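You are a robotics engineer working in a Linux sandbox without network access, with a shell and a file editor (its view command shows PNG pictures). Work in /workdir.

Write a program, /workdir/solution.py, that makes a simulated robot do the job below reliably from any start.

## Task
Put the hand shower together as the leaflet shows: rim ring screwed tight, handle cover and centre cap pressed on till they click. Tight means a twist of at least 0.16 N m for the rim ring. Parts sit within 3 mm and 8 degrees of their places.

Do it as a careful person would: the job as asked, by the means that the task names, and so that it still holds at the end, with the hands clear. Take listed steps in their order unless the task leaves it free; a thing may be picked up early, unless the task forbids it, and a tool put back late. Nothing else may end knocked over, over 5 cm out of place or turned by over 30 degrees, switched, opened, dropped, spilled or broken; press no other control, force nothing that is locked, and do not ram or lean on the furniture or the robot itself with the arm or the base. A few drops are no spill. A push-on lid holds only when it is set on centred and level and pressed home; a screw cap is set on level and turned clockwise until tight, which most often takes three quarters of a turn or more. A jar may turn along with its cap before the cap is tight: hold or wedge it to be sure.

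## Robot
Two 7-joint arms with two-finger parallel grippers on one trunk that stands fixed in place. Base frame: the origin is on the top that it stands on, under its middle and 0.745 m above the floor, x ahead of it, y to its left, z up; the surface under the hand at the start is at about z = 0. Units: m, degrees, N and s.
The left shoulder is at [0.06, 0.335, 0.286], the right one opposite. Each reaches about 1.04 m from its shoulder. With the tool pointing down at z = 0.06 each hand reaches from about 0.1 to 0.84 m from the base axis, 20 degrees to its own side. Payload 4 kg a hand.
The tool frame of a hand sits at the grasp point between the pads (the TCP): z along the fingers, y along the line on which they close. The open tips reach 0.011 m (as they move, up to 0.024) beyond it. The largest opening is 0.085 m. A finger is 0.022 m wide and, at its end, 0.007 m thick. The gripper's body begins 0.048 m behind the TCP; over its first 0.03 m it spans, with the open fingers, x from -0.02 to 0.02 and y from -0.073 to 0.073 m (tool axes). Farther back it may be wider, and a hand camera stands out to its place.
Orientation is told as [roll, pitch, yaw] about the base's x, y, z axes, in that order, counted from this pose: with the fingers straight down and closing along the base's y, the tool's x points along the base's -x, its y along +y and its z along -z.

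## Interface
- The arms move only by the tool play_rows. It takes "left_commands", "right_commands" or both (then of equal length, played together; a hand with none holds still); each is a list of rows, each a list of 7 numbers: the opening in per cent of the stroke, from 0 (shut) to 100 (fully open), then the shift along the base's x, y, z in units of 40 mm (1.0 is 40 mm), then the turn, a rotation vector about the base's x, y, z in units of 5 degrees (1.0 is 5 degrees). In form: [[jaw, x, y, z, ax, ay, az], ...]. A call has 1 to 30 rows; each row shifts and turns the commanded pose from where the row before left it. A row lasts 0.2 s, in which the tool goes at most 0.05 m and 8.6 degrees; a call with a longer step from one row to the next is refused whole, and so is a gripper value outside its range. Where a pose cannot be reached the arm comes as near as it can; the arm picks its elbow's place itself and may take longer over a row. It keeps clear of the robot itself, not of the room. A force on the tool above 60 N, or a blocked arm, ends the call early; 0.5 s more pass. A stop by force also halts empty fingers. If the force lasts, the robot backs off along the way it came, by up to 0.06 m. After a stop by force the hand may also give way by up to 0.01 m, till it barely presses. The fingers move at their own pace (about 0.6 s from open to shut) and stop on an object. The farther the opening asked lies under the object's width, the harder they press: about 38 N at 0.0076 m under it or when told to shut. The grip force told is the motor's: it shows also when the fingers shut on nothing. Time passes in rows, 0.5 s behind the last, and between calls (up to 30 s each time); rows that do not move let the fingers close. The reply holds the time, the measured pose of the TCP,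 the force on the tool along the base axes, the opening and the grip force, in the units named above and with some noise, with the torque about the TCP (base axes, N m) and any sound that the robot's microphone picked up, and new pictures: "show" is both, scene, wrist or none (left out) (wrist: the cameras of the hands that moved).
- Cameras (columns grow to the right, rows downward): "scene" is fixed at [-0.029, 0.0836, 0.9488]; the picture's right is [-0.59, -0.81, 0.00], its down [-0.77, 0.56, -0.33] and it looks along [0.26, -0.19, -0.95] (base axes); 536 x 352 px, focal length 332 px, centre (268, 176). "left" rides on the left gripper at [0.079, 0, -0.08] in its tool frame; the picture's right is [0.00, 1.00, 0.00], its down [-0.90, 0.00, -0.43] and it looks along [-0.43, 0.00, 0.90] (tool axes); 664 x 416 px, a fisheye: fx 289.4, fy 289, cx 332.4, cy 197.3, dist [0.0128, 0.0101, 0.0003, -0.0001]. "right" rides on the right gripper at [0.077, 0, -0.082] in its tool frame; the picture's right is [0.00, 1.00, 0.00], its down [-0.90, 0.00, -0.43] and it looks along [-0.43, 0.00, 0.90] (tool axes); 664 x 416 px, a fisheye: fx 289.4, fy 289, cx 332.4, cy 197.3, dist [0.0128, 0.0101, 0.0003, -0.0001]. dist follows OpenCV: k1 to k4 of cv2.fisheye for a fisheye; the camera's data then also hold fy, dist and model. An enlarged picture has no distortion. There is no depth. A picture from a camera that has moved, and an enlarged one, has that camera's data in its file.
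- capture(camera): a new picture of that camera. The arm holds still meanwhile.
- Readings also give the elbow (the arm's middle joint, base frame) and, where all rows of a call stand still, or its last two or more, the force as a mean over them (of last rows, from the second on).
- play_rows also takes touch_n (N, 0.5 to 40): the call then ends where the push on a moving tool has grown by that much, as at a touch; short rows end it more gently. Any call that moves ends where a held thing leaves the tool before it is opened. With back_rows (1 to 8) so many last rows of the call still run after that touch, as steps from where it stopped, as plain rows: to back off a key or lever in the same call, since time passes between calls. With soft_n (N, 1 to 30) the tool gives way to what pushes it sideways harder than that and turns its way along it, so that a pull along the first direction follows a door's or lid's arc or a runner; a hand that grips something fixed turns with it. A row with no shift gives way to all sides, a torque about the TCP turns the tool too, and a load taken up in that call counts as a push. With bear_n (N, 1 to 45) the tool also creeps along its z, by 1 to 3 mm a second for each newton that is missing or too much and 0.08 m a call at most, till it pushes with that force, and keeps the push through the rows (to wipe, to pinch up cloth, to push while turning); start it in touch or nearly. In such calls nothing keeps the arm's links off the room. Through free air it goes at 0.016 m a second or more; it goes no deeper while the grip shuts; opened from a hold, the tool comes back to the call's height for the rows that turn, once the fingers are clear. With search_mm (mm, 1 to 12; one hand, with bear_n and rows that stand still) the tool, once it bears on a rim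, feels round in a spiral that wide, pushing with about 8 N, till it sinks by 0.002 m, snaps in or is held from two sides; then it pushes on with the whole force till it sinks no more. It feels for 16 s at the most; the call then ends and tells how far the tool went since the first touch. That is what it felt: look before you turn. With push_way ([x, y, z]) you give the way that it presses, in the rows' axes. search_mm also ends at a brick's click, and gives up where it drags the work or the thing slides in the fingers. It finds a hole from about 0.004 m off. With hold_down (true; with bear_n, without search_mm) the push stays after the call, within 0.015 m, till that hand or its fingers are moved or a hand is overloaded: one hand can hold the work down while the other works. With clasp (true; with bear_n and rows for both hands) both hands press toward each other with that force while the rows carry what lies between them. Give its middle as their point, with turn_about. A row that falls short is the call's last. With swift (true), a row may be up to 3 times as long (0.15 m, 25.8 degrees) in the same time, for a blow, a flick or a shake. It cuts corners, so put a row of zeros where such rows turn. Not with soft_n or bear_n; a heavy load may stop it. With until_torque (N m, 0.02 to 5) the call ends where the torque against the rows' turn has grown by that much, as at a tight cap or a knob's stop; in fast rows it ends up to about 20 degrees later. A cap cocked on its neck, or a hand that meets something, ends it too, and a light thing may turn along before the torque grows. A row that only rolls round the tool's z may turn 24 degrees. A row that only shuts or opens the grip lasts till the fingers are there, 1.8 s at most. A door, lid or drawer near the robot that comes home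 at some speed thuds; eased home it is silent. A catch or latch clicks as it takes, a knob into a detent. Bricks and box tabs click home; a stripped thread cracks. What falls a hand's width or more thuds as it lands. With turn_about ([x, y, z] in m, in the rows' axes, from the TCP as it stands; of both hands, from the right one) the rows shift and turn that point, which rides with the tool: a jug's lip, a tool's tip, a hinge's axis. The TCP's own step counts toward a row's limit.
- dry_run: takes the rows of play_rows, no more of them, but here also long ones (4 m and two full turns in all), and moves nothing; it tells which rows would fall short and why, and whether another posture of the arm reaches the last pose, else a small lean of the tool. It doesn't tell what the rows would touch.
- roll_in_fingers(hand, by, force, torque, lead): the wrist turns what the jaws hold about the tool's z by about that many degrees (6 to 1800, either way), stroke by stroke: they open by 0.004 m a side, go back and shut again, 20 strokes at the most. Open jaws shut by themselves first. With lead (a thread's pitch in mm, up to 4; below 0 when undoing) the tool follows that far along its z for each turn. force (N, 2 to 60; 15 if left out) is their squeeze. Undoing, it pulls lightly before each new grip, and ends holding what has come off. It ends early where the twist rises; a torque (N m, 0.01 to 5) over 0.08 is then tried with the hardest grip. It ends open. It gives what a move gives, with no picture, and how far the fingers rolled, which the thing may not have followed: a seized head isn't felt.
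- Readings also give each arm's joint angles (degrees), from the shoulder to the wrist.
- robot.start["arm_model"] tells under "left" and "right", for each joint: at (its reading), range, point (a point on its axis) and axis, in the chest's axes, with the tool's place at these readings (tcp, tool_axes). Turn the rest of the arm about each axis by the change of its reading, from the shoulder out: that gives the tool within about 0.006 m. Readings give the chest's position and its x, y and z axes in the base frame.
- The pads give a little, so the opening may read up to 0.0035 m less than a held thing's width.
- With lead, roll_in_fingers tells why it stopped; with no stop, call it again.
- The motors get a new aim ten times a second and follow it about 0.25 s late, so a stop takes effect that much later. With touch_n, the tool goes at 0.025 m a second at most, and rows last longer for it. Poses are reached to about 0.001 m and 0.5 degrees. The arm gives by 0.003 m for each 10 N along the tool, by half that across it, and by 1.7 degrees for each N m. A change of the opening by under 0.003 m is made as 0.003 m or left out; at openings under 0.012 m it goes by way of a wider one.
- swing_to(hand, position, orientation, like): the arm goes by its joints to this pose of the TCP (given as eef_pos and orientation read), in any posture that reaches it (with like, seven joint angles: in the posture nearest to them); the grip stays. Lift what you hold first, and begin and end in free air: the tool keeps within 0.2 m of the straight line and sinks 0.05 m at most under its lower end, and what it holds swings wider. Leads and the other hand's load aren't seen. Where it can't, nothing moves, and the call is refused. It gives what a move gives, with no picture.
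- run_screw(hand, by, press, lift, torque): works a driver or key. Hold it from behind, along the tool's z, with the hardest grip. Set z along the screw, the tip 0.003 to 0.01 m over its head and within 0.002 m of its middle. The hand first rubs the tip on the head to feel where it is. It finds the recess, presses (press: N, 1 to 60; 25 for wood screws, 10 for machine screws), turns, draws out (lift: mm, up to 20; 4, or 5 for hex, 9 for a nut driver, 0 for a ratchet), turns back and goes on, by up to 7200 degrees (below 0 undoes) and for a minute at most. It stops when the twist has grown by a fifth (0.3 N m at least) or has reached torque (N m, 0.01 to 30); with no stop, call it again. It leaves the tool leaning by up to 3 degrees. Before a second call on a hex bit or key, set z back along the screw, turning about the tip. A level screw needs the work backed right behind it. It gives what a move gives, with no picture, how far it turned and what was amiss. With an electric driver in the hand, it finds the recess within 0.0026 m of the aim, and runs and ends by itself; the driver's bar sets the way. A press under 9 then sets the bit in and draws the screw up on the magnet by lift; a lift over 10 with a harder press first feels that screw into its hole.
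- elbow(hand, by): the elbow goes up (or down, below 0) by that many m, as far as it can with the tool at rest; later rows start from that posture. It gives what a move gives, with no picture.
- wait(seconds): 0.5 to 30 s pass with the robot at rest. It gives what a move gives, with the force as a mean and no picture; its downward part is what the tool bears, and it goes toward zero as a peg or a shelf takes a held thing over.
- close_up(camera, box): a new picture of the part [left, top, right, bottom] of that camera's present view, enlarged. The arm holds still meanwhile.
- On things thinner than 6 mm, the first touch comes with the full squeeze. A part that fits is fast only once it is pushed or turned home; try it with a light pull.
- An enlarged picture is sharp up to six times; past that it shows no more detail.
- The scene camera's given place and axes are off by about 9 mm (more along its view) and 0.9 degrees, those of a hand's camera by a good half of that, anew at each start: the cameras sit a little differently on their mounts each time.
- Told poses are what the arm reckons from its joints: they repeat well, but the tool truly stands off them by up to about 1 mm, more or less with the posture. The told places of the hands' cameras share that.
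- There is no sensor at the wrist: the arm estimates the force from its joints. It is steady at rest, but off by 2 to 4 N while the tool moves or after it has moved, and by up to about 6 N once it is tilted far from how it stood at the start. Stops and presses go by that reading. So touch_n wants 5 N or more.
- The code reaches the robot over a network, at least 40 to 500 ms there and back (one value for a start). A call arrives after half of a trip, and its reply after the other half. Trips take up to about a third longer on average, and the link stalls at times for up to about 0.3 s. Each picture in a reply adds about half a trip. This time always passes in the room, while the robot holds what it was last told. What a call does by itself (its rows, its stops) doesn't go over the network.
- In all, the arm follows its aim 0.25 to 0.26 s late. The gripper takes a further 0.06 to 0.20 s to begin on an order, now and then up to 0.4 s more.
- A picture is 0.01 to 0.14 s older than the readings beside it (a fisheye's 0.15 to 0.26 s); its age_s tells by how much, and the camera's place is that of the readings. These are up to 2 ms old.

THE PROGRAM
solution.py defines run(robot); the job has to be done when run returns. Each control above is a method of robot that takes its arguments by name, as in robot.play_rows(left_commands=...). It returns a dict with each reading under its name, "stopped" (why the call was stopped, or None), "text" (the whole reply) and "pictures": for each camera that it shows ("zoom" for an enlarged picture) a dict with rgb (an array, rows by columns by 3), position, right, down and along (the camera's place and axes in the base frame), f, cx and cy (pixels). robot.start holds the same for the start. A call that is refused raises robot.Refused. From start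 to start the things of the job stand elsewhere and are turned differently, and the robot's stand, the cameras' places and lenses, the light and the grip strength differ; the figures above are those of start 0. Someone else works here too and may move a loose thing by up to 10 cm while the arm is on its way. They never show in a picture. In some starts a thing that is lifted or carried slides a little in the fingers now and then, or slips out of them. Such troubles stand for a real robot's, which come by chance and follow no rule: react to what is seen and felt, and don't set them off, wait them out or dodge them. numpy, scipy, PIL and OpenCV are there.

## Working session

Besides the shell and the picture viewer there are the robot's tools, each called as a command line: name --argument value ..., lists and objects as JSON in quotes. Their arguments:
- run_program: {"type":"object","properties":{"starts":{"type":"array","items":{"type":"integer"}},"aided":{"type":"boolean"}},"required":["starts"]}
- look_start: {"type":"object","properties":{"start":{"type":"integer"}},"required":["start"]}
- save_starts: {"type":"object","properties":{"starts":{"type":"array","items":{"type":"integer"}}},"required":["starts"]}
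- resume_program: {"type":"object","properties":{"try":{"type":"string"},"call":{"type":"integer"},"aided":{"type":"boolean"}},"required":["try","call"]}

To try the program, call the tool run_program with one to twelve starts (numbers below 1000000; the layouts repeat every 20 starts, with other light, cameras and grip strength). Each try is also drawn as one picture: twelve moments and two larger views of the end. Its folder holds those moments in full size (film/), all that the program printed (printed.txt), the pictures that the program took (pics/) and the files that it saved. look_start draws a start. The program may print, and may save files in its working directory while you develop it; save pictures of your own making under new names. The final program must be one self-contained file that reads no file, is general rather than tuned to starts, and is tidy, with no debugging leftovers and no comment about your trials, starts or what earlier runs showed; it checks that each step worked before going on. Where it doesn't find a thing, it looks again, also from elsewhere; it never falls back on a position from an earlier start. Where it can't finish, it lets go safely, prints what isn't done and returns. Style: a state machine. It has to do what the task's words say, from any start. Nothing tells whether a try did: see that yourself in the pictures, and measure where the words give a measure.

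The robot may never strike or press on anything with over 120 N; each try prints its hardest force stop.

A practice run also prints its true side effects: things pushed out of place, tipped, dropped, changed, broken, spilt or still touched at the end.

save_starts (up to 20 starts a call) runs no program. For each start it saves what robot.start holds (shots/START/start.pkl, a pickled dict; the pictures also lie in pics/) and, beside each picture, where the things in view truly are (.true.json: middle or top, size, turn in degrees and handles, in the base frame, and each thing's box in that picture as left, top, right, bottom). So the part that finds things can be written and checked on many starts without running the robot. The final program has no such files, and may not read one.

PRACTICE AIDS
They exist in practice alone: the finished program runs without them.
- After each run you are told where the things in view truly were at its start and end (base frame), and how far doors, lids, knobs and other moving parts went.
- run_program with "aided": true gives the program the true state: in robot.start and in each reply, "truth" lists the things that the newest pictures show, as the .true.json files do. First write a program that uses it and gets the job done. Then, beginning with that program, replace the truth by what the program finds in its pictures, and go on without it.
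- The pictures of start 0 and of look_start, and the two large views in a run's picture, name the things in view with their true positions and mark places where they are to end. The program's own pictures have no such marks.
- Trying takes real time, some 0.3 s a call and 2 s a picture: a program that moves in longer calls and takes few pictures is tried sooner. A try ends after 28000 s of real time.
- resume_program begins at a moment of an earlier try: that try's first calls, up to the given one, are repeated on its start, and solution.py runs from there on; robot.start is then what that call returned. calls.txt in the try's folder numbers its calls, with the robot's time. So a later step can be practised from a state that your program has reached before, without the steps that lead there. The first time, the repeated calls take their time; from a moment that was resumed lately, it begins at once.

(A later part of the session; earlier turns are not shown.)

```bash
cd /workdir && sed -n 80,93p runs/027_start21/log.txt | cut -c1-260; sed -n 170,182p runs/027_start21/calls.txt | cut -c1-400; echo; sed -n 100,106p runs/027_start24/log.txt | cut -c1-260;  echo; for r in 016 017 024; do echo == $r; head -12 runs/${r}_start1/printed.txt | cut -c1-220; done
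```

```text
[167 304s] check nozzle plate -> APPROACH | r [283.4, -125.0, 104.7] hd -8 gap 84.8 seat [329.9, -131.0, 40.0] TRUE [330.0, -131.0, 40.0] tilt 0 yaw -48.0
[169 307s]       fit approach_rims o029 c=[177.3, -14.2, 22.0] tilt=0.0 yaw=0.0 sup=0.88
[169 307s] approach rim seal -> PICK | r [177.1, -13.1, 105.3] hd -30 gap 85.2 grasp right hd 100 tips 18.5 cost 7.6 TRUE [177.0, -14.0, 22.0] tilt 0 yaw -45.0
[176 322s]       lower from [177.6, -14.7, 52.8] to 37.8: touch=False at [177.1, -14.8, 37.3] tips 20.4
[178 325s]     play_rows {} -> stopped in row 2 (right hand): the held thing left the tool; the commanded pose is now the measured one
[179 326s] pick rim seal -> !! it slipped out of the fingers | r [176.2, -15.1, 65.1] hd 100 gap 0.0  TRUE [176.0, -12.0, 22.0] tilt 3 yaw -40.0
[181 329s] recover rim seal -> APPROACH | r [175.5, -15.0, 105.8] hd 100 gap 10.0  TRUE [176.0, -12.0, 22.0] tilt 3 yaw -40.0
[181 329s] approach rim seal -> SURVEY | r [175.5, -15.0, 105.8] hd 100 gap 10.0 grasp right hd 100 tips 18.5 cost 7.6 TRUE [176.0, -12.0, 22.0] tilt 3 yaw -40.0
[183 332s] survey rim seal -> APPROACH | r [333.7, -177.5, 300.3] hd 45 gap 85.2 {'rim se': [175.0, -13.0], 'rim ri': [375.0, -304.0], 'centre': [493.0, -166.0]} TRUE [176.0, -12.0, 22.0] tilt 3 yaw -40.0
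[185 337s]       fit approach_rims o030 c=[176.8, -12.4, 22.0] tilt=0.0 yaw=0.0 sup=0.77
[185 337s] approach rim seal -> PICK | r [175.6, -12.4, 105.0] hd 45 gap 85.2 grasp right hd 110 tips 18.5 cost 6.1 TRUE [176.0, -12.0, 22.0] tilt 3 yaw -40.0
[192 349s]       lower from [177.0, -11.8, 52.7] to 37.8: touch=False at [177.0, -12.2, 37.9] tips 21.1
[194 352s]     play_rows {} -> stopped in row 2 (right hand): the held thing left the tool; the commanded pose is now the measured one
[194 352s] pick rim seal -> !! it slipped out of the fingers | r [177.0, -12.5, 65.0] hd 110 gap 7.2  TRUE [175.0, -12.0, 23.0] tilt 5 yaw -40.0
170 312.1 s play_rows
171 314.4 s play_rows
172 315.6 s play_rows
173 316.8 s play_rows
174 318.1 s play_rows
175 319.3 s play_rows
176 321.8 s play_rows
177 323.6 s play_rows
178 324.8 s play_rows
179 326.0 s play_rows
180 327.9 s play_rows
181 329.4 s play_rows
182 332.4 s play_rows

[202 320s] check nozzle plate -> APPROACH | r [303.3, -169.7, 105.1] hd 60 gap 85.3 seat [327.3, -130.2, 40.0] TRUE [328.0, -130.0, 40.0] tilt 0 yaw -65.0
[204 323s]       fit approach_rims o033 c=[176.8, -15.2, 22.0] tilt=0.0 yaw=0.0 sup=0.88
[204 323s] approach rim seal -> PICK | r [174.1, -15.0, 104.8] hd 45 gap 85.3 grasp right hd 150 tips 18.5 cost 7.4 TRUE [177.0, -14.0, 22.0] tilt 0 yaw -45.0
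[208 331s]       lower from [176.8, -15.0, 53.1] to 37.8: touch=False at [177.2, -14.9, 37.7] tips 20.9
[210 334s]     play_rows {} -> stopped in row 2 (right hand): the held thing left the tool; the commanded pose is now the measured one
[210 334s] pick rim seal -> !! it slipped out of the fingers | r [177.1, -14.9, 64.5] hd 150 gap 7.6  TRUE [178.0, -13.0, 23.0] tilt 4 yaw -45.0
[212 336s] recover rim seal -> APPROACH | r [177.2, -15.2, 104.9] hd 150 gap 17.2  TRUE [181.0, -9.0, 21.0] tilt 14 yaw -48.0

== 016
t=130.6 p=[0.1776, -0.0139, 0.0374] o=[0.1, -0.2, 134.8] F=[0.0, 0.5, 0.6] T=[-0.22, 0.07, 0.21] gap=0.068 ff=0.1 []
t=132.4 p=[0.1776, -0.0139, 0.0375] o=[0.1, -0.2, 134.9] F=[0.9, 0.6, -0.2] T=[-0.03, 0.1, 0.04] gap=0.0587 ff=43.4 []
t=134.2 p=[0.1768, -0.0144, 0.0642] o=[-0.1, 0.0, 134.9] F=[0.8, 0.3, -0.3] T=[0.06, 0.09, 0.08] gap=0.0272 ff=42.7 []
    rim seal [0.176, -0.014, 0.046] [0.059, 0.059, 0.004] -45.0 2 [0.043, 0.049]
t=135.9 p=[0.1766, -0.0146, 0.1098] o=[0.0, 0.1, 134.9] F=[0.6, 0.6, -1.2] T=[-0.06, 0.11, -0.24] gap=0.0272 ff=42.8 []
    rim seal [0.176, -0.015, 0.092] [0.059, 0.059, 0.004] -45.0 2 [0.088, 0.095]
offset [-0.001 -0.001 -0.018]
t=138.9 p=[0.3303, -0.1304, 0.1095] o=[-0.1, -0.1, 134.9] F=[0.7, 0.4, 0.1] T=[0.06, 0.07, -0.08] gap=0.0272 ff=42.9 []
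    rim seal [0.329, -0.13, 0.091] [0.059, 0.059, 0.004] -45.0 2 [0.088, 0.094]
t=140.6 p=[0.3294, -0.13, 0.0791] o=[-0.1, 0.0, 134.9] F=[0.4, 0.9, -0.2] T=[-0.23, 0.07, -0.15] gap=0.0272 ff=42.6 []
t=144.0 p=[0.3302, -0.1305, 0.0669] o=[0.1, 0.0, 134.9] F=[0.3, 1.8, 2.9] T=[-0.25, 0.05, -0.02] gap=0.05 ff=44.0 []
tip 0.04175135076903966
== 017
t=130.6 p=[0.1776, -0.0139, 0.0374] o=[0.1, -0.2, 134.8] F=[0.0, 0.5, 0.6] T=[-0.22, 0.07, 0.21] gap=0.068 ff=0.1 []
t=132.4 p=[0.1776, -0.0139, 0.0375] o=[0.1, -0.2, 134.9] F=[0.9, 0.6, -0.2] T=[-0.03, 0.1, 0.04] gap=0.0587 ff=43.4 []
t=134.2 p=[0.1768, -0.0144, 0.0642] o=[-0.1, 0.0, 134.9] F=[0.8, 0.3, -0.3] T=[0.06, 0.09, 0.08] gap=0.0272 ff=42.7 []
t=135.5 p=[0.1768, -0.0139, 0.1095] o=[0.0, 0.1, 134.9] F=[1.1, 0.3, -0.2] T=[0.15, 0.15, -0.34] gap=0.0272 ff=43.0 []
    rim seal [0.176, -0.014, 0.091] [0.059, 0.059, 0.004] -45.0 2 [0.088, 0.094]
offset [-0.001  0.    -0.019]
t=138.5 p=[0.3311, -0.1314, 0.1095] o=[0.0, 0.0, 134.9] F=[0.6, -0.3, -0.3] T=[-0.07, 0.19, -0.08] gap=0.0272 ff=42.9 []
t=139.8 p=[0.3298, -0.1311, 0.0793] o=[-0.1, 0.0, 134.9] F=[0.6, 0.6, 0.9] T=[-0.24, 0.15, -0.09] gap=0.0272 ff=43.2 []
t=140.8 p=[0.33, -0.1314, 0.0779] o=[-0.1, 0.0, 134.9] F=[0.5, 0.5, 0.3] T=[-0.25, 0.09, -0.06] gap=0.0272 ff=42.7 []
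t=141.8 p=[0.3302, -0.1314, 0.0754] o=[-0.1, 0.0, 134.9] F=[1.2, 1.1, 0.4] T=[0.12, -0.02, 0.01] gap=0.0272 ff=42.9 []
t=142.9 p=[0.33, -0.1313, 0.0731] o=[-0.1, 0.0, 134.9] F=[0.8, 0.4, 0.2] T=[-0.02, 0.12, 0.02] gap=0.0272 ff=43.2 []
t=143.9 p=[0.3303, -0.1315, 0.0714] o=[-0.1, 0.0, 134.9] F=[1.0, 0.9, 0.2] T=[-0.16, 0.32, -0.09] gap=0.0293 ff=44.8 []
== 024
   down [-0.6  0.5 19. ] tilt 2 gap 0.0272 43.4 z 0.0372 0.3 
   open [ 2.4  2.5 14. ] tilt 0 gap 0.0685 0.0 z 0.0306 0.7 
trial 0
   board 0.01138421271261792
   shut [ 0. -1. 14.] tilt 0 gap 0.0045 40.2 z 0.0363 0.1 
   lift [ 0.  0. 38.] tilt 0 gap 0.0045 39.4 z 0.0606 -0.2 
   carried [ 1. -1. 38.] tilt 0 gap 0.0045 40.3 z 0.0598 0.4 
   set [ 0. -1. 14.] tilt 0 gap 0.016 0.1 z 0.0383 0.1 
trial 1
   board 0.01138421271261792
   shut [ 0. -1. 14.] tilt 0 gap 0.0045 40.2 z 0.0362 0.0 
   lift [ 0. -1. 38.] tilt 0 gap 0.0045 40.3 z 0.0603 -1.5 
```

```bash
cd /workdir && for r in 009 010 011 012 014 015 018 019 020 021 022 023; do echo == $r; tail -n +1 runs/${r}_start1/printed.txt | grep -i -n "seal\|gap" | head -14 | cut -c1-200; done; cat lib0.py | head -120
```

```text
== 009
1:swing t=64.4 p=[0.3508, -0.4994, 0.2999] o=[-0.1, 0.1, 149.9] F=[-1.5, -0.7, 1.1] T=[0.16, -0.21, -0.23] gap=0.0848 ff=0.0 [] [-23.8, 4.8, 7.3, 103.0, -0.7, 72.2, 1.2] [-30.   5.   0. 103.   0.  72.
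2:swing t=72.9 p=[0.3002, 0.1997, 0.3597] o=[0.0, 0.0, 134.7] F=[0.9, 0.9, -1.5] T=[-0.12, 0.26, -0.13] gap=0.0853 ff=0.0 [] [24.7, -5.3, -3.1, 101.8, -0.3, 83.5, 17.6] [ 29.  -5.   0. 102.   0.  83. 
4:t=78.3 p=[0.2102, 0.0673, 0.0377] o=[-0.1, 0.0, 135.1] F=[0.9, -0.1, 0.4] T=[0.09, 0.25, 0.02] gap=0.0612 ff=0.0 []
5:t=80.1 p=[0.2103, 0.0672, 0.0378] o=[-0.1, 0.0, 135.1] F=[0.8, -0.3, 0.4] T=[0.1, 0.21, 0.02] gap=0.0447 ff=44.0 []
9:t=88.1 p=[0.3287, -0.1308, 0.0675] o=[-0.1, 0.0, 135.1] F=[0.2, 0.8, -0.1] T=[-0.09, 0.14, 0.14] gap=0.0447 ff=43.6 []
11:t=90.3 p=[0.3287, -0.131, 0.0678] o=[-0.1, 0.0, 135.1] F=[0.1, 0.7, -0.1] T=[-0.07, 0.14, 0.14] gap=0.0568 ff=0.1 []
15:t=95.6 p=[0.2892, -0.2378, 0.0381] o=[-0.1, 0.1, 135.1] F=[1.6, 0.0, -0.5] T=[0.08, 0.23, -0.14] gap=0.0607 ff=0.1 []
16:t=97.3 p=[0.2892, -0.2379, 0.0384] o=[-0.1, 0.1, 135.1] F=[1.6, -0.1, -0.2] T=[0.1, 0.26, -0.15] gap=0.0455 ff=43.3 []
20:t=104.3 p=[0.329, -0.1308, 0.0783] o=[-0.1, 0.1, 135.1] F=[1.0, -0.6, 0.0] T=[0.12, 0.12, 0.1] gap=0.0452 ff=43.2 ['stopped in row 7 (left hand): the force on the tool changed by as much as was ask
22:t=106.3 p=[0.329, -0.1309, 0.0788] o=[-0.1, 0.1, 135.1] F=[1.0, -0.5, 0.1] T=[0.12, 0.13, 0.1] gap=0.0573 ff=0.1 []
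26:t=111.6 p=[0.3228, 0.0127, 0.0406] o=[-0.1, 0.0, 135.1] F=[0.8, 0.3, -0.2] T=[0.01, 0.28, -0.02] gap=0.0612 ff=0.1 []
27:t=113.5 p=[0.3231, 0.0131, 0.0409] o=[0.0, -0.2, 134.8] F=[-0.6, 1.0, 3.0] T=[-0.17, -0.14, -0.04] gap=0.0465 ff=44.2 []
31:t=120.8 p=[0.3294, -0.1303, 0.0671] o=[0.0, -0.2, 134.8] F=[0.5, 0.5, 0.6] T=[0.01, -0.07, 0.03] gap=0.0465 ff=43.6 []
33:t=122.9 p=[0.3295, -0.1305, 0.0674] o=[0.1, -0.2, 134.8] F=[0.3, 0.4, 0.6] T=[0.03, -0.09, 0.03] gap=0.0568 ff=0.0 []
== 010
1:t=132.0 p=[0.1774, -0.0144, 0.038] o=[0.1, -0.2, 135.3] F=[0.7, 0.7, 0.9] T=[-0.09, 0.2, -0.03] gap=0.0587 ff=6.7 []
2:    rim seal [0.176, -0.014, 0.022] [0.059, 0.059, 0.004] -45.0 0 [0.02, 0.024]
3:t=133.5 p=[0.177, -0.0149, 0.0472] o=[0.1, -0.1, 135.3] F=[1.3, 0.5, -1.4] T=[0.08, 0.32, -0.04] gap=0.0573 ff=0.1 ['stopped in row 3 (left hand): the held thing left the tool; the commanded pose is
4:    rim seal [0.177, -0.014, 0.022] [0.059, 0.059, 0.004] -45.0 0 [0.02, 0.024]
5:t=140.1 p=[0.1773, -0.0141, 0.0383] o=[0.0, -0.2, 134.9] F=[0.6, 0.4, 0.2] T=[0.03, 0.1, -0.12] gap=0.0587 ff=10.2 []
6:    rim seal [0.176, -0.014, 0.022] [0.059, 0.059, 0.004] -45.0 0 [0.02, 0.024]
7:t=141.5 p=[0.1773, -0.0144, 0.0479] o=[0.1, -0.1, 134.8] F=[1.3, -0.3, -0.2] T=[0.19, 0.11, -0.17] gap=0.056 ff=0.1 ['stopped in row 3 (left hand): the held thing left the tool; the commanded pose i
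8:    rim seal [0.176, -0.014, 0.022] [0.059, 0.059, 0.004] -46.0 0 [0.02, 0.024]
9:t=148.3 p=[0.1763, -0.0141, 0.0387] o=[0.0, 0.2, 135.0] F=[1.0, 0.6, -0.4] T=[-0.23, 0.26, -0.02] gap=0.0587 ff=16.9 []
10:    rim seal [0.176, -0.014, 0.022] [0.059, 0.059, 0.004] -45.0 0 [0.02, 0.024]
11:t=149.6 p=[0.1767, -0.0145, 0.0456] o=[0.0, 0.3, 135.1] F=[0.8, 1.2, -1.8] T=[-0.09, 0.27, -0.26] gap=0.0545 ff=0.0 ['stopped in row 3 (left hand): the held thing left the tool; the commanded pose 
12:    rim seal [0.176, -0.014, 0.023] [0.059, 0.059, 0.004] -45.0 2 [0.02, 0.026]
13:t=156.6 p=[0.1766, -0.0133, 0.0386] o=[0.0, -0.1, 135.1] F=[1.3, 0.0, 0.2] T=[-0.09, 0.16, -0.23] gap=0.0587 ff=26.2 []
14:    rim seal [0.177, -0.014, 0.022] [0.059, 0.059, 0.004] -45.0 0 [0.02, 0.024]
== 011
1:t=131.1 p=[0.1774, -0.0144, 0.046] o=[0.0, -0.2, 134.8] F=[0.2, 0.5, 1.5] T=[-0.12, 0.2, 0.01] gap=0.0295 ff=0.2 ['stopped in row 9 (left hand): the force on the tool changed by as much as was asked
3:t=136.6 p=[0.1772, -0.0133, 0.0396] o=[0.1, -0.1, 135.4] F=[-0.7, 0.7, -0.2] T=[-0.01, -0.04, 0.11] gap=0.0587 ff=12.0 []
4:t=137.7 p=[0.1768, -0.0139, 0.0488] o=[0.1, -0.1, 135.4] F=[0.7, 1.3, -1.7] T=[-0.04, 0.09, -0.12] gap=0.0555 ff=0.0 ['stopped in row 3 (left hand): the held thing left the tool; the commanded pose 
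5:    rim seal [0.177, -0.014, 0.022] [0.059, 0.059, 0.004] -45.0 0 [0.02, 0.024]
6:t=144.2 p=[0.1774, -0.0142, 0.0397] o=[-0.1, -0.1, 134.9] F=[1.3, -0.1, 0.7] T=[-0.06, 0.21, 0.04] gap=0.0587 ff=35.6 []
7:t=145.3 p=[0.1772, -0.0141, 0.048] o=[-0.1, 0.0, 134.9] F=[0.7, 0.0, 0.2] T=[0.08, 0.19, 0.03] gap=0.05 ff=0.2 ['stopped in row 3 (left hand): the held thing left the tool; the commanded pose is now
8:    rim seal [0.172, -0.014, 0.022] [0.059, 0.059, 0.004] -44.0 10 [0.013, 0.032]
9:t=151.7 p=[0.1772, -0.0142, 0.0412] o=[-0.1, 0.2, 135.0] F=[1.1, 0.3, 0.2] T=[0.09, 0.1, -0.05] gap=0.0548 ff=0.0 []
10:t=153.1 p=[0.1769, -0.0139, 0.0547] o=[0.0, 0.3, 135.0] F=[0.7, 1.0, -0.6] T=[-0.09, 0.15, -0.31] gap=0.0548 ff=0.1 []
11:    rim seal [0.175, -0.019, 0.021] [0.059, 0.059, 0.004] -56.0 14 [0.009, 0.033]
12:t=159.5 p=[0.1782, -0.0156, 0.0465] o=[0.0, 0.1, 134.9] F=[1.4, 2.2, 13.7] T=[0.02, 0.2, -0.06] gap=0.0045 ff=40.2 []
13:t=160.9 p=[0.1767, -0.0141, 0.0543] o=[0.1, 0.0, 135.0] F=[0.3, -0.3, -0.8] T=[-0.07, 0.18, 0.01] gap=0.0045 ff=40.2 []
14:    rim seal [0.157, -0.035, 0.032] [0.059, 0.059, 0.004] -59.0 6 [0.026, 0.038]
== 012
1:t=132.0 p=[0.1773, -0.0139, 0.0333] o=[0.1, -0.2, 135.3] F=[0.7, 0.7, 1.0] T=[-0.06, 0.19, -0.04] gap=0.0587 ff=16.9 []
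4:    rim seal [0.177, -0.014, 0.023] [0.059, 0.059, 0.004] -45.0 1 [0.02, 0.025]
7:    rim seal [0.16, 0.003, 0.021] [0.059, 0.059, 0.004] -97.0 14 [0.009, 0.033]
11:    rim seal [0.16, 0.003, 0.021] [0.059, 0.059, 0.004] -97.0 14 [0.009, 0.033]
12:t=150.9 p=[0.1772, -0.0142, 0.0368] o=[0.1, -0.2, 135.1] F=[1.2, 1.4, -0.4] T=[-0.26, 0.55, -0.19] gap=0.0573 ff=18.0 []
15:    rim seal [0.161, 0.003, 0.021] [0.059, 0.059, 0.004] -97.0 14 [0.009, 0.033]
18:    rim seal [0.161, 0.002, 0.025] [0.059, 0.059, 0.004] -96.0 13 [0.013, 0.036]
22:    rim seal [0.16, -0.001, 0.021] [0.059, 0.059, 0.004] -97.0 14 [0.009, 0.033]
== 014
1:    rim seal [0.177, -0.014, 0.022] [0.059, 0.059, 0.004] -45.0 0 [0.02, 0.024]
2:t=132.3 p=[0.1577, -0.0333, 0.0467] o=[0.0, -0.3, 134.8] F=[-0.3, 0.6, -0.5] T=[-0.02, 0.05, 0.0] gap=0.016 ff=0.3 ['stopped in row 12 (left hand): the force on the tool changed by as much as was as
4:t=134.2 p=[0.1577, -0.034, 0.0476] o=[0.0, -0.2, 134.8] F=[0.4, 0.9, 2.5] T=[-0.05, 0.13, 0.05] gap=0.0 ff=33.7 []
5:    rim seal [0.177, -0.015, 0.022] [0.059, 0.059, 0.004] -47.0 0 [0.02, 0.024]
6:t=135.5 p=[0.1583, -0.0335, 0.053] o=[0.0, -0.3, 134.8] F=[1.3, 0.5, 0.2] T=[0.12, 0.25, -0.35] gap=0.0 ff=34.2 ['stopped in row 3 (left hand): the held thing left the tool; the commanded pose is no
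7:    rim seal [0.177, -0.015, 0.022] [0.059, 0.059, 0.004] -47.0 0 [0.02, 0.024]
8:t=137.8 p=[0.158, -0.0329, 0.1103] o=[0.0, -0.2, 134.9] F=[1.3, 1.3, -0.6] T=[-0.15, 0.12, -0.18] gap=0.0 ff=34.1 []
9:    rim seal [0.177, -0.015, 0.022] [0.059, 0.059, 0.004] -47.0 0 [0.02, 0.024]
10:t=140.8 p=[0.3106, -0.1501, 0.11] o=[0.0, -0.4, 134.9] F=[1.1, -0.2, -0.3] T=[-0.19, 0.26, -0.13] gap=0.0 ff=34.3 []
11:    rim seal [0.177, -0.015, 0.022] [0.059, 0.059, 0.004] -47.0 0 [0.02, 0.024]
12:t=142.5 p=[0.3095, -0.1498, 0.0792] o=[0.0, -0.3, 134.8] F=[0.6, 0.8, -0.5] T=[-0.14, 0.11, 0.04] gap=0.0 ff=34.3 []
13:    rim seal [0.177, -0.015, 0.022] [0.059, 0.059, 0.004] -47.0 0 [0.02, 0.024]
14:t=146.3 p=[0.3095, -0.15, 0.0692] o=[0.0, -0.3, 134.8] F=[0.5, 1.0, 1.5] T=[-0.16, 0.09, -0.03] gap=0.0 ff=33.9 ['stopped in row 13 (left hand): the force on the tool changed by as much as was aske
16:    rim seal [0.177, -0.015, 0.022] [0.059, 0.059, 0.004] -47.0 0 [0.02, 0.024]
== 015
2:t=131.7 p=[0.158, -0.0335, 0.0467] o=[0.0, -0.3, 134.8] F=[0.9, 0.3, 0.3] T=[-0.06, 0.34, 0.18] gap=0.014 ff=0.2 ['stopped in row 10 (left hand): the force on the tool changed by as much as was aske
4:t=133.3 p=[0.158, -0.0336, 0.0466] o=[-0.1, -0.2, 134.8] F=[0.2, 1.4, 4.9] T=[-0.05, 0.3, 0.2] gap=0.014 ff=0.2 []
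5:t=135.2 p=[0.1577, -0.0342, 0.0462] o=[0.0, -0.1, 134.8] F=[0.8, 0.3, 5.4] T=[-0.03, 0.31, 0.09] gap=0.0 ff=34.2 []
6:    rim seal [0.176, -0.017, 0.022] [0.059, 0.059, 0.004] -52.0 7 [0.015, 0.029]
7:t=137.4 p=[0.1575, -0.0332, 0.0592] o=[0.0, -0.2, 134.9] F=[1.6, -0.5, -1.7] T=[0.21, 0.21, -0.22] gap=0.0 ff=33.7 []
8:t=138.8 p=[0.1575, -0.0333, 0.0696] o=[0.0, -0.2, 134.9] F=[0.4, 0.1, -0.8] T=[0.08, 0.18, -0.21] gap=0.0 ff=34.2 []
9:    rim seal [0.176, -0.017, 0.022] [0.059, 0.059, 0.004] -52.0 8 [0.014, 0.029]
11:t=143.8 p=[0.1569, -0.036, 0.0467] o=[-0.1, -0.2, 135.4] F=[0.1, 0.6, 1.2] T=[0.08, 0.06, 0.19] gap=0.014 ff=0.0 ['stopped in row 11 (left hand): the force on the tool changed by as much as was ask
13:t=145.8 p=[0.1568, -0.0361, 0.0467] o=[-0.1, 0.1, 135.4] F=[-0.3, 1.7, 10.2] T=[0.3, 0.13, 0.18] gap=0.014 ff=0.4 []
14:t=147.6 p=[0.1585, -0.0348, 0.0462] o=[-0.6, 0.0, 135.5] F=[3.7, 4.0, 9.0] T=[0.21, 0.1, -0.08] gap=0.0 ff=33.9 []
15:    rim seal [0.175, -0.018, 0.021] [0.059, 0.059, 0.004] -52.0 15 [0.009, 0.034]
16:t=149.9 p=[0.1565, -0.036, 0.0601] o=[-0.1, 0.1, 135.4] F=[1.1, 0.5, -0.6] T=[0.02, 0.27, -0.27] gap=0.0 ff=34.3 []
17:t=151.3 p=[0.1565, -0.0365, 0.0701] o=[-0.1, 0.1, 135.4] F=[1.6, -0.9, -2.4] T=[0.23, 0.22, -0.07] gap=0.0 ff=33.8 []
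18:    rim seal [0.175, -0.018, 0.021] [0.059, 0.059, 0.004] -52.0 15 [0.009, 0.034]
== 018
1:t=175.0 p=[0.3291, -0.1307, 0.0626] o=[0.0, 0.0, 105.3] F=[-0.3, 1.6, 5.3] T=[0.12, 0.15, -0.05] gap=0.06 ff=44.2 [] [48.7, 47.3, -18.9, 85.8, 18.1, 50.0, 1.1]
3:t=176.7 p=[0.3289, -0.1308, 0.0625] o=[0.0, -0.1, 75.1] F=[-0.8, 2.8, 6.2] T=[0.01, 0.13, 0.08] gap=0.06 ff=43.7 [] [44.5, 48.8, -26.6, 85.6, 25.4, 51.7, 25.7]
5:t=178.4 p=[0.3288, -0.1309, 0.0623] o=[0.1, -0.1, 44.9] F=[-0.8, 2.6, 6.0] T=[0.05, 0.17, 0.08] gap=0.06 ff=43.9 [] [40.8, 50.8, -33.9, 85.4, 32.4, 54.0, 50.7]
7:t=180.1 p=[0.3289, -0.1308, 0.0621] o=[0.2, -0.1, 15.2] F=[-0.2, 1.7, 5.4] T=[0.16, 0.25, 0.07] gap=0.06 ff=43.7 [] [37.5, 53.0, -40.8, 85.3, 38.9, 56.6, 75.9]
9:t=181.7 p=[0.3289, -0.1307, 0.0619] o=[0.2, -0.1, -14.9] F=[0.4, 1.9, 6.2] T=[0.2, 0.32, 0.12] gap=0.06 ff=43.5 [] [34.7, 55.5, -47.3, 85.2, 44.9, 59.5, 101.8]
11:t=183.7 p=[0.3289, -0.1307, 0.0619] o=[0.2, -0.1, -14.9] F=[1.5, -0.4, 0.2] T=[0.16, 0.27, 0.09] gap=0.0695 ff=0.0 []
12:t=187.6 p=[0.3285, -0.1302, 0.059] o=[-0.3, -0.2, 105.3] F=[0.5, 0.3, -0.8] T=[0.0, 0.0, -0.12] gap=0.0695 ff=0.0 []
13:t=189.2 p=[0.3288, -0.13, 0.0593] o=[-0.5, -0.2, 105.1] F=[0.5, 1.0, -0.1] T=[-0.12, 0.04, -0.23] gap=0.0595 ff=44.0 []
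14:t=191.1 p=[0.3291, -0.1303, 0.0594] o=[-0.5, -0.2, 75.0] F=[-0.8, 2.6, 7.5] T=[0.24, -0.03, 0.02] gap=0.0595 ff=43.2 [] [45.5, 48.6, -25.1, 86.3, 25.1, 50.6, 25.8]
18:t=192.7 p=[0.3295, -0.1304, 0.0593] o=[-0.5, -0.2, 45.3] F=[-1.0, 2.2, 5.5] T=[0.14, -0.14, 0.04] gap=0.0595 ff=43.4 [] [41.4, 50.4, -32.6, 86.2, 32.0, 52.5, 50.5]
22:t=194.4 p=[0.3296, -0.1307, 0.0591] o=[-0.4, -0.3, 15.3] F=[1.9, 1.2, 4.5] T=[0.03, 0.37, -0.06] gap=0.0595 ff=43.2 [] [37.8, 52.7, -39.7, 86.1, 38.6, 55.0, 75.8]
26:t=196.1 p=[0.3298, -0.131, 0.059] o=[-0.4, -0.4, -14.9] F=[2.0, 2.5, 5.0] T=[-0.02, 0.23, 0.11] gap=0.0595 ff=43.5 [] [34.7, 55.3, -46.5, 86.0, 44.7, 57.9, 101.9]
30:t=198.1 p=[0.3298, -0.1309, 0.059] o=[-0.4, -0.3, -14.9] F=[1.5, 0.7, -0.2] T=[-0.1, 0.2, 0.07] gap=0.0705 ff=0.0 []
31:t=201.8 p=[0.3291, -0.1307, 0.0559] o=[-0.2, 0.8, 105.1] F=[0.9, 0.7, -0.2] T=[-0.15, 0.25, -0.16] gap=0.0705 ff=0.0 []
== 019
== 020
1:t=230.9 p=[0.3293, -0.13, 0.0603] o=[0.6, 0.0, 9.9] F=[0.9, 0.5, -0.2] T=[0.05, 0.07, -0.11] gap=0.0745 ff=0.1 ['fingers rolled: 712.0', 'strokes: 6', ['clock: 230.9', 'fingers rolled: 712.0', 'stro
3:t=243.0 p=[0.3297, -0.1307, 0.0603] o=[0.5, 0.3, 7.0] F=[1.4, 0.6, 0.7] T=[-0.08, 0.32, -0.01] gap=0.074 ff=0.1 ['fingers rolled: 2.0', 'strokes: 2',  ['clock: 243.0', 'fingers rolled: 2.0', 'stroke
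5:t=255.2 p=[0.3307, -0.1305, 0.0604] o=[0.3, 0.3, 0.0] F=[0.2, 1.0, -0.5] T=[-0.27, 0.03, -0.04] gap=0.0747 ff=0.0 ['fingers rolled: 2.0', 'strokes: 2' ['clock: 255.2', 'fingers rolled: 2.0', 'stroke
7:t=256.6 p=[0.3306, -0.1305, 0.0604] o=[0.3, 0.3, 0.0] F=[0.0, 1.1, -0.6] T=[-0.27, -0.01, -0.04] gap=0.0747 ff=0.1 []
9:    rim seal [0.329, -0.132, 0.034] [0.059, 0.059, 0.004] -45.0 0 [0.032, 0.036]
12:t=268.2 p=[0.4911, -0.1661, 0.04] o=[0.1, 0.1, 135.3] F=[0.7, 0.5, -0.1] T=[-0.07, 0.2, 0.22] gap=0.0335 ff=0.1 []
13:t=270.3 p=[0.4911, -0.1661, 0.0401] o=[0.1, 0.1, 135.3] F=[0.6, 0.4, 0.1] T=[-0.06, 0.2, 0.22] gap=0.018 ff=44.0 []
16:t=274.6 p=[0.3286, -0.1295, 0.1004] o=[0.0, 0.2, 135.3] F=[-0.1, 0.3, -0.9] T=[-0.05, 0.01, 0.04] gap=0.018 ff=43.5 []
18:t=276.0 p=[0.3289, -0.1295, 0.0841] o=[0.0, 0.1, 135.3] F=[0.4, 0.1, 0.3] T=[0.03, 0.16, 0.26] gap=0.018 ff=44.2 []
19:t=277.8 p=[0.3287, -0.1305, 0.0802] o=[0.0, 0.1, 135.3] F=[-0.1, 1.8, 1.2] T=[-0.25, -0.07, -0.01] gap=0.018 ff=43.0 ['stopped in row 6 (left hand): the force on the tool changed by as much as was 
21:t=281.3 p=[0.3293, -0.13, 0.0758] o=[0.0, 0.1, 135.3] F=[0.1, 1.8, 1.3] T=[-0.2, 0.09, -0.05] gap=0.018 ff=44.2 ['stopped in row 11 (left hand): the force on the tool changed by as much as was aske
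23:t=283.1 p=[0.3292, -0.1301, 0.0757] o=[0.0, 0.1, 135.3] F=[0.3, 1.2, -0.2] T=[-0.21, 0.08, -0.06] gap=0.0305 ff=0.1 []
25:t=290.2 p=[0.3284, -0.1309, 0.082] o=[0.0, 0.0, 135.3] F=[0.7, 1.3, 2.2] T=[-0.01, -0.03, -0.12] gap=0.0 ff=34.1 ['heard: snap', 'stopped in row 15 (left hand): the force on the tool changed by as 
== 021
2:[('rim seal', -45.0, 2, [0.329, -0.131, 0.061])]
3:t=142.3 p=[0.3303, -0.131, 0.0749] o=[-0.1, 0.0, 134.9] F=[1.1, 0.5, -0.5] T=[0.14, 0.17, 0.11] gap=0.0312 ff=0.0 []
4:    rim seal [0.322, -0.138, 0.041] [0.059, 0.059, 0.004] -47.0 24 [0.026, 0.056]
5:t=144.0 p=[0.3301, -0.1312, 0.074] o=[-0.1, 0.0, 134.9] F=[-0.4, 0.6, 0.4] T=[0.0, -0.14, 0.04] gap=0.0352 ff=0.1 []
6:    rim seal [0.321, -0.139, 0.041] [0.059, 0.059, 0.004] -47.0 25 [0.026, 0.056]
7:t=146.0 p=[0.3302, -0.1313, 0.0741] o=[-0.1, 0.0, 134.9] F=[-0.3, 0.5, 0.5] T=[0.01, -0.13, 0.05] gap=0.04 ff=0.1 []
8:    rim seal [0.321, -0.139, 0.041] [0.059, 0.059, 0.004] -47.0 25 [0.026, 0.056]
9:t=147.8 p=[0.3302, -0.1312, 0.073] o=[-0.1, 0.0, 134.9] F=[1.2, -0.3, 1.1] T=[0.06, 0.19, -0.02] gap=0.0452 ff=0.1 []
10:    rim seal [0.321, -0.139, 0.041] [0.059, 0.059, 0.004] -47.0 25 [0.026, 0.056]
11:t=149.7 p=[0.3303, -0.1314, 0.0721] o=[-0.1, 0.0, 134.9] F=[1.0, 1.3, 0.6] T=[-0.14, 0.33, -0.08] gap=0.05 ff=0.0 []
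12:    rim seal [0.321, -0.139, 0.041] [0.059, 0.059, 0.004] -47.0 25 [0.026, 0.056]
13:t=151.3 p=[0.3301, -0.1312, 0.0709] o=[-0.1, 0.0, 134.9] F=[1.1, 0.7, -0.4] T=[-0.14, 0.44, -0.09] gap=0.054 ff=0.0 []
14:    rim seal [0.321, -0.139, 0.041] [0.059, 0.059, 0.004] -47.0 25 [0.026, 0.056]
15:t=153.0 p=[0.3302, -0.1313, 0.0709] o=[-0.1, 0.1, 134.9] F=[1.1, 0.7, -0.4] T=[-0.14, 0.45, -0.09] gap=0.0573 ff=0.0 []
== 022
1:t=131.8 p=[0.1774, -0.0143, 0.046] o=[0.0, -0.2, 134.8] F=[0.6, 1.0, 0.7] T=[-0.08, 0.13, 0.02] gap=0.0295 ff=0.1 ['stopped in row 12 (left hand): the force on the tool changed by as much as was ask
3:t=133.0 p=[0.1774, -0.0145, 0.0459] o=[0.0, -0.1, 134.9] F=[0.1, 1.0, 2.6] T=[-0.05, 0.11, 0.03] gap=0.03 ff=0.2 []
4:t=134.9 p=[0.1769, -0.0146, 0.0454] o=[0.1, 0.0, 134.9] F=[2.3, -1.1, 2.7] T=[0.03, 0.04, 0.15] gap=0.0375 ff=0.0 []
5:    rim seal [0.177, -0.015, 0.024] [0.059, 0.059, 0.004] -45.0 3 [0.02, 0.028]
6:t=137.3 p=[0.1766, -0.0137, 0.0697] o=[0.0, -0.1, 134.9] F=[1.3, -0.4, -1.4] T=[0.1, 0.13, -0.16] gap=0.038 ff=0.1 []
7:    rim seal [0.177, -0.014, 0.022] [0.059, 0.059, 0.004] -44.0 0 [0.02, 0.024]
8:t=142.5 p=[0.177, -0.0137, 0.0461] o=[0.0, -0.1, 135.4] F=[1.3, 0.6, 0.8] T=[-0.03, 0.0, 0.09] gap=0.03 ff=0.0 ['stopped in row 12 (left hand): the force on the tool changed by as much as was asked;
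10:t=143.7 p=[0.1769, -0.0137, 0.0461] o=[0.0, -0.1, 135.4] F=[0.7, 0.9, 2.9] T=[-0.01, -0.01, 0.1] gap=0.03 ff=0.3 []
11:t=145.4 p=[0.1766, -0.0144, 0.0451] o=[0.1, 0.0, 135.4] F=[1.2, 0.5, 3.4] T=[-0.02, 0.3, -0.03] gap=0.0408 ff=0.1 []
12:    rim seal [0.177, -0.014, 0.024] [0.059, 0.059, 0.004] -44.0 4 [0.02, 0.029]
13:t=147.8 p=[0.1774, -0.0142, 0.0695] o=[0.0, -0.1, 135.4] F=[-0.1, -0.5, -0.5] T=[-0.06, 0.09, -0.21] gap=0.0408 ff=0.0 []
14:    rim seal [0.178, -0.014, 0.022] [0.059, 0.059, 0.004] -43.0 0 [0.02, 0.024]
15:t=152.8 p=[0.1777, -0.0143, 0.0459] o=[-0.1, -0.1, 134.9] F=[1.6, 1.4, 0.9] T=[-0.01, 0.19, 0.03] gap=0.03 ff=0.2 ['stopped in row 12 (left hand): the force on the tool changed by as much as was as
17:t=154.1 p=[0.1777, -0.0145, 0.0459] o=[-0.1, -0.1, 134.9] F=[1.4, 1.6, 3.3] T=[0.02, 0.2, 0.04] gap=0.03 ff=0.1 []
== 023
1:   held [-0.9  0.1 77. ] tilt 2 gap 0.0272 43.3 z 0.0957 -2.0 
3:   down [ 0.1  0.  54. ] tilt 1 gap 0.0272 43.0 z 0.0713 0.4 
4:   40 [ 5.5  5.  41. ] tilt 26 gap 0.04 0.0 z 0.069 0.3 
5:   62 [ 5.8  6.  41. ] tilt 26 gap 0.062 0.1 z 0.0655 0.2 
6:   in [ 5.9  6.  41. ] tilt 24 gap 0.0107 0.0 z 0.0726 -0.1 
7:   spread [ 3.4  2.5 43. ] tilt 18 gap 0.0355 0.1 z 0.0704 1.3 
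8:   in [ 0.2  0.3 34. ] tilt 0 gap 0.0107 0.0 z 0.0725 0.6 
9:   spread [ 0.1  0.1 34. ] tilt 0 gap 0.0355 0.1 z 0.0714 0.3 
10:   lost [ 0.1  0.1 34. ] tilt 0 gap 0.0 34.8 z 0.095 -1.3 
import numpy as np, cv2
from scipy.spatial.transform import Rotation as Rot
R0=np.diag([-1.,1.,-1.])
class Arm:
    def __init__(s,robot,side):
        s.r=robot; s.side=side; s.last=robot.start; s.sync(); s.jaw=100
    def sync(s):
        s.p=np.array(s.last[s.side+'_eef_pos']); s.R=Rot.from_euler('xyz',s.last[s.side+'_orientation'],degrees=True)
    def go(s,p=None,R=None,jaw=None,step=0.04,astep=8,hold=0,**kw):
        p=s.p if p is None else np.array(p,float); R=s.R if R is None else R
        if jaw is not None: s.jaw=jaw
        d=p-s.p; rv=(R*s.R.inv()).as_rotvec(degrees=True)
        n=max(1,int(np.ceil(max(np.linalg.norm(d)/step,np.linalg.norm(rv)/astep))))
        rows=[[s.jaw,*(d/n/0.04),*(rv/n/5)]]*n+[[s.jaw,0,0,0,0,0,0]]*hold
        rows=[[float(x) for x in r] for r in rows]
        for i in range(0,len(rows),30):
            s.last=s.r.play_rows(**{s.side+'_commands':rows[i:i+30]},**kw)
            bad=s.last['stopped'] or 'out of reach' in s.last['text']
            if bad: break
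        if bad:
            if not s.last['stopped']: print('SHORT',short(s.last,s.side),s.last[s.side+'_joint angles'])
            s.sync()
        else: s.p=p; s.R=R
        return s.last
def yaw(a): return Rot.from_euler('z',a,degrees=True)
def project(pic,P):
    P=np.atleast_2d(np.asarray(P,float))-np.asarray(pic['position'])
    x=P@np.asarray(pic['right']); y=P@np.asarray(pic['down']); z=P@np.asarray(pic['along'])
    if pic.get('model')=='fisheye':
        r=np.hypot(x,y)+1e-12; t=np.arctan2(r,z); k=pic['dist']
        td=t*(1+k[0]*t**2+k[1]*t**4+k[2]*t**6+k[3]*t**8)
        return np.c_[pic['cx']+pic['f']*td*x/r, pic['cy']+pic['fy']*td*y/r]
    return np.c_[pic['cx']+pic['f']*x/z, pic['cy']+pic['f']*y/z]
def zoom_at(robot,side,pic,P,rad):
    c=project(pic,P)[0]; d=np.linalg.norm(np.asarray(P)-pic['position']); h=max(pic['f']*rad/d,8)
    box=[int(max(0,c[0]-h)),int(max(0,c[1]-h)),int(min(664,c[0]+h)),int(min(416,c[1]+h))]
    return robot.close_up(camera=side,box=box)
def truth(r): return {t['name']:t for t in r['truth']}
def tip(g): return .0108+np.sqrt(.0571**2-(.0376-(.085-g)/2)**2)-.043
def pct(g): return float(np.clip(g/.0853*100,0,100))
def short(r,s='right'):
    extra=[l for l in r['text'].split('\n') if not l.startswith(('left_','chest','right_','clock','right joints','left joints'))]
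    return f"t={r['clock']} p={r[s+'_eef_pos']} o={r[s+'_orientation']} F={r[s+'_contact_force']} T={r[s+'_wrist_torque']} gap={r[s+'_finger_gap']} ff={r[s+'_finger_force']} {[e[:110] for e in extra]}"
def tshow(r,*names):
    T=truth(r)
    for n in names:
        for k,t in T.items():
            if n in k: print('   ',k,t['centre'],t['size'],t['yaw'],t['tilt'],t['foot_top_z'])

class X:
    def __init__(s,robot):
        s.robot=robot; s.L=Arm(robot,'left'); s.R=Arm(robot,'right'); s.A=s.R
        s.T=truth(robot.start)
        s.u=np.array([.7071,-.7071]); s.v=np.array([.7071,.7071]); s.B=np.array([.3677,-.1414]); s.cup=s.B-.035*s.u-.02*s.v; s.ch=s.cup+.097*s.u
    def say(s,r): print(short(r,s.A.side)); return r
    def look(s,P,rad=.045,*n):
        r=s.robot.capture(camera=s.A.side); zoom_at(s.robot,s.A.side,r['pictures'][s.A.side],P,rad); tshow(r,*n); s.T.update(truth(r)); return r
    def pick(s,n,ya,w,ztip,close=0):
        A=s.A; P=s.T[n]['centre']; print('==',n)
        A.go([P[0],P[1],.10],yaw(ya),jaw=pct(w+.016))
        s.say(A.go([P[0],P[1],ztip+tip(w)],step=.01,hold=1))
        s.say(A.go(jaw=pct(close),hold=3))
        A.go([P[0],P[1],.10],step=.015); s.look(A.p-[0,0,.02],.045,n)
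    def place(s,n,xy,ya,w,ztip,touch=8):
        A=s.A
        A.go([*xy,.11],yaw(ya)); s.look([*xy,.07],.055,n)
        A.go([*xy,ztip+tip(w)+.018],step=.01)
        s.say(A.go([*xy,ztip+tip(w)],step=.002,touch_n=touch)); s.look([*xy,.045],.045,n)
    def release(s,n,w):
        A=s.A
        s.say(A.go(jaw=pct(w+.012),hold=3))
        A.go([*A.p[:2],.11],step=.015); s.look([*A.p[:2],.04],.045,n)
def wrap(a): return (a+180)%360-180
def posture(side,p,ya):
    sg=1 if side=='left' else -1
    d=np.array(p[:2])-[.06,.335*sg]; az=np.degrees(np.arctan2(d[1],d[0])); r=np.hypot(*d); h=p[2]+.3095-.286
    D=np.hypot(r,h); a,b=.4208,.3143
    j4=np.degrees(np.arccos(np.clip((D*D-a*a-b*b)/(2*a*b),-1,1))); j2=np.degrees(np.arctan2(r,h)-np.arccos(np.clip((D*D+a*a-b*b)/(2*a*D),-1,1)))
    return [float(q) for q in (-sg*az,j2,0,j4,0,180-j2-j4,-sg*wrap(ya-az-180))]
def swing(A,p,ya):
    A.last=A.r.swing_to(hand=A.side,position=list(map(float,p)),orientation=[0,0,float(wrap(ya))],like=posture(A.side,p,ya)); A.p=np.array(p,float); A.R=yaw(ya)
    print('swing',short(A.last,A.side),A.last[A.side+'_joint angles'],np.round(posture(A.side,p,ya)))
def resume(robot,side='left'):
    x=X.__new__(X); x.robot=robot; r=robot.wait(seconds=.5)
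    class S: start=r
    x.L=Arm(S,'left'); x.L.r=robot; x.R=Arm(S,'right'); x.R.r=robot; x.A=x.L if side=='left' else x.R; x.T={}
    x.cup=np.array([.3288,-.1312]); return x,x.A
```

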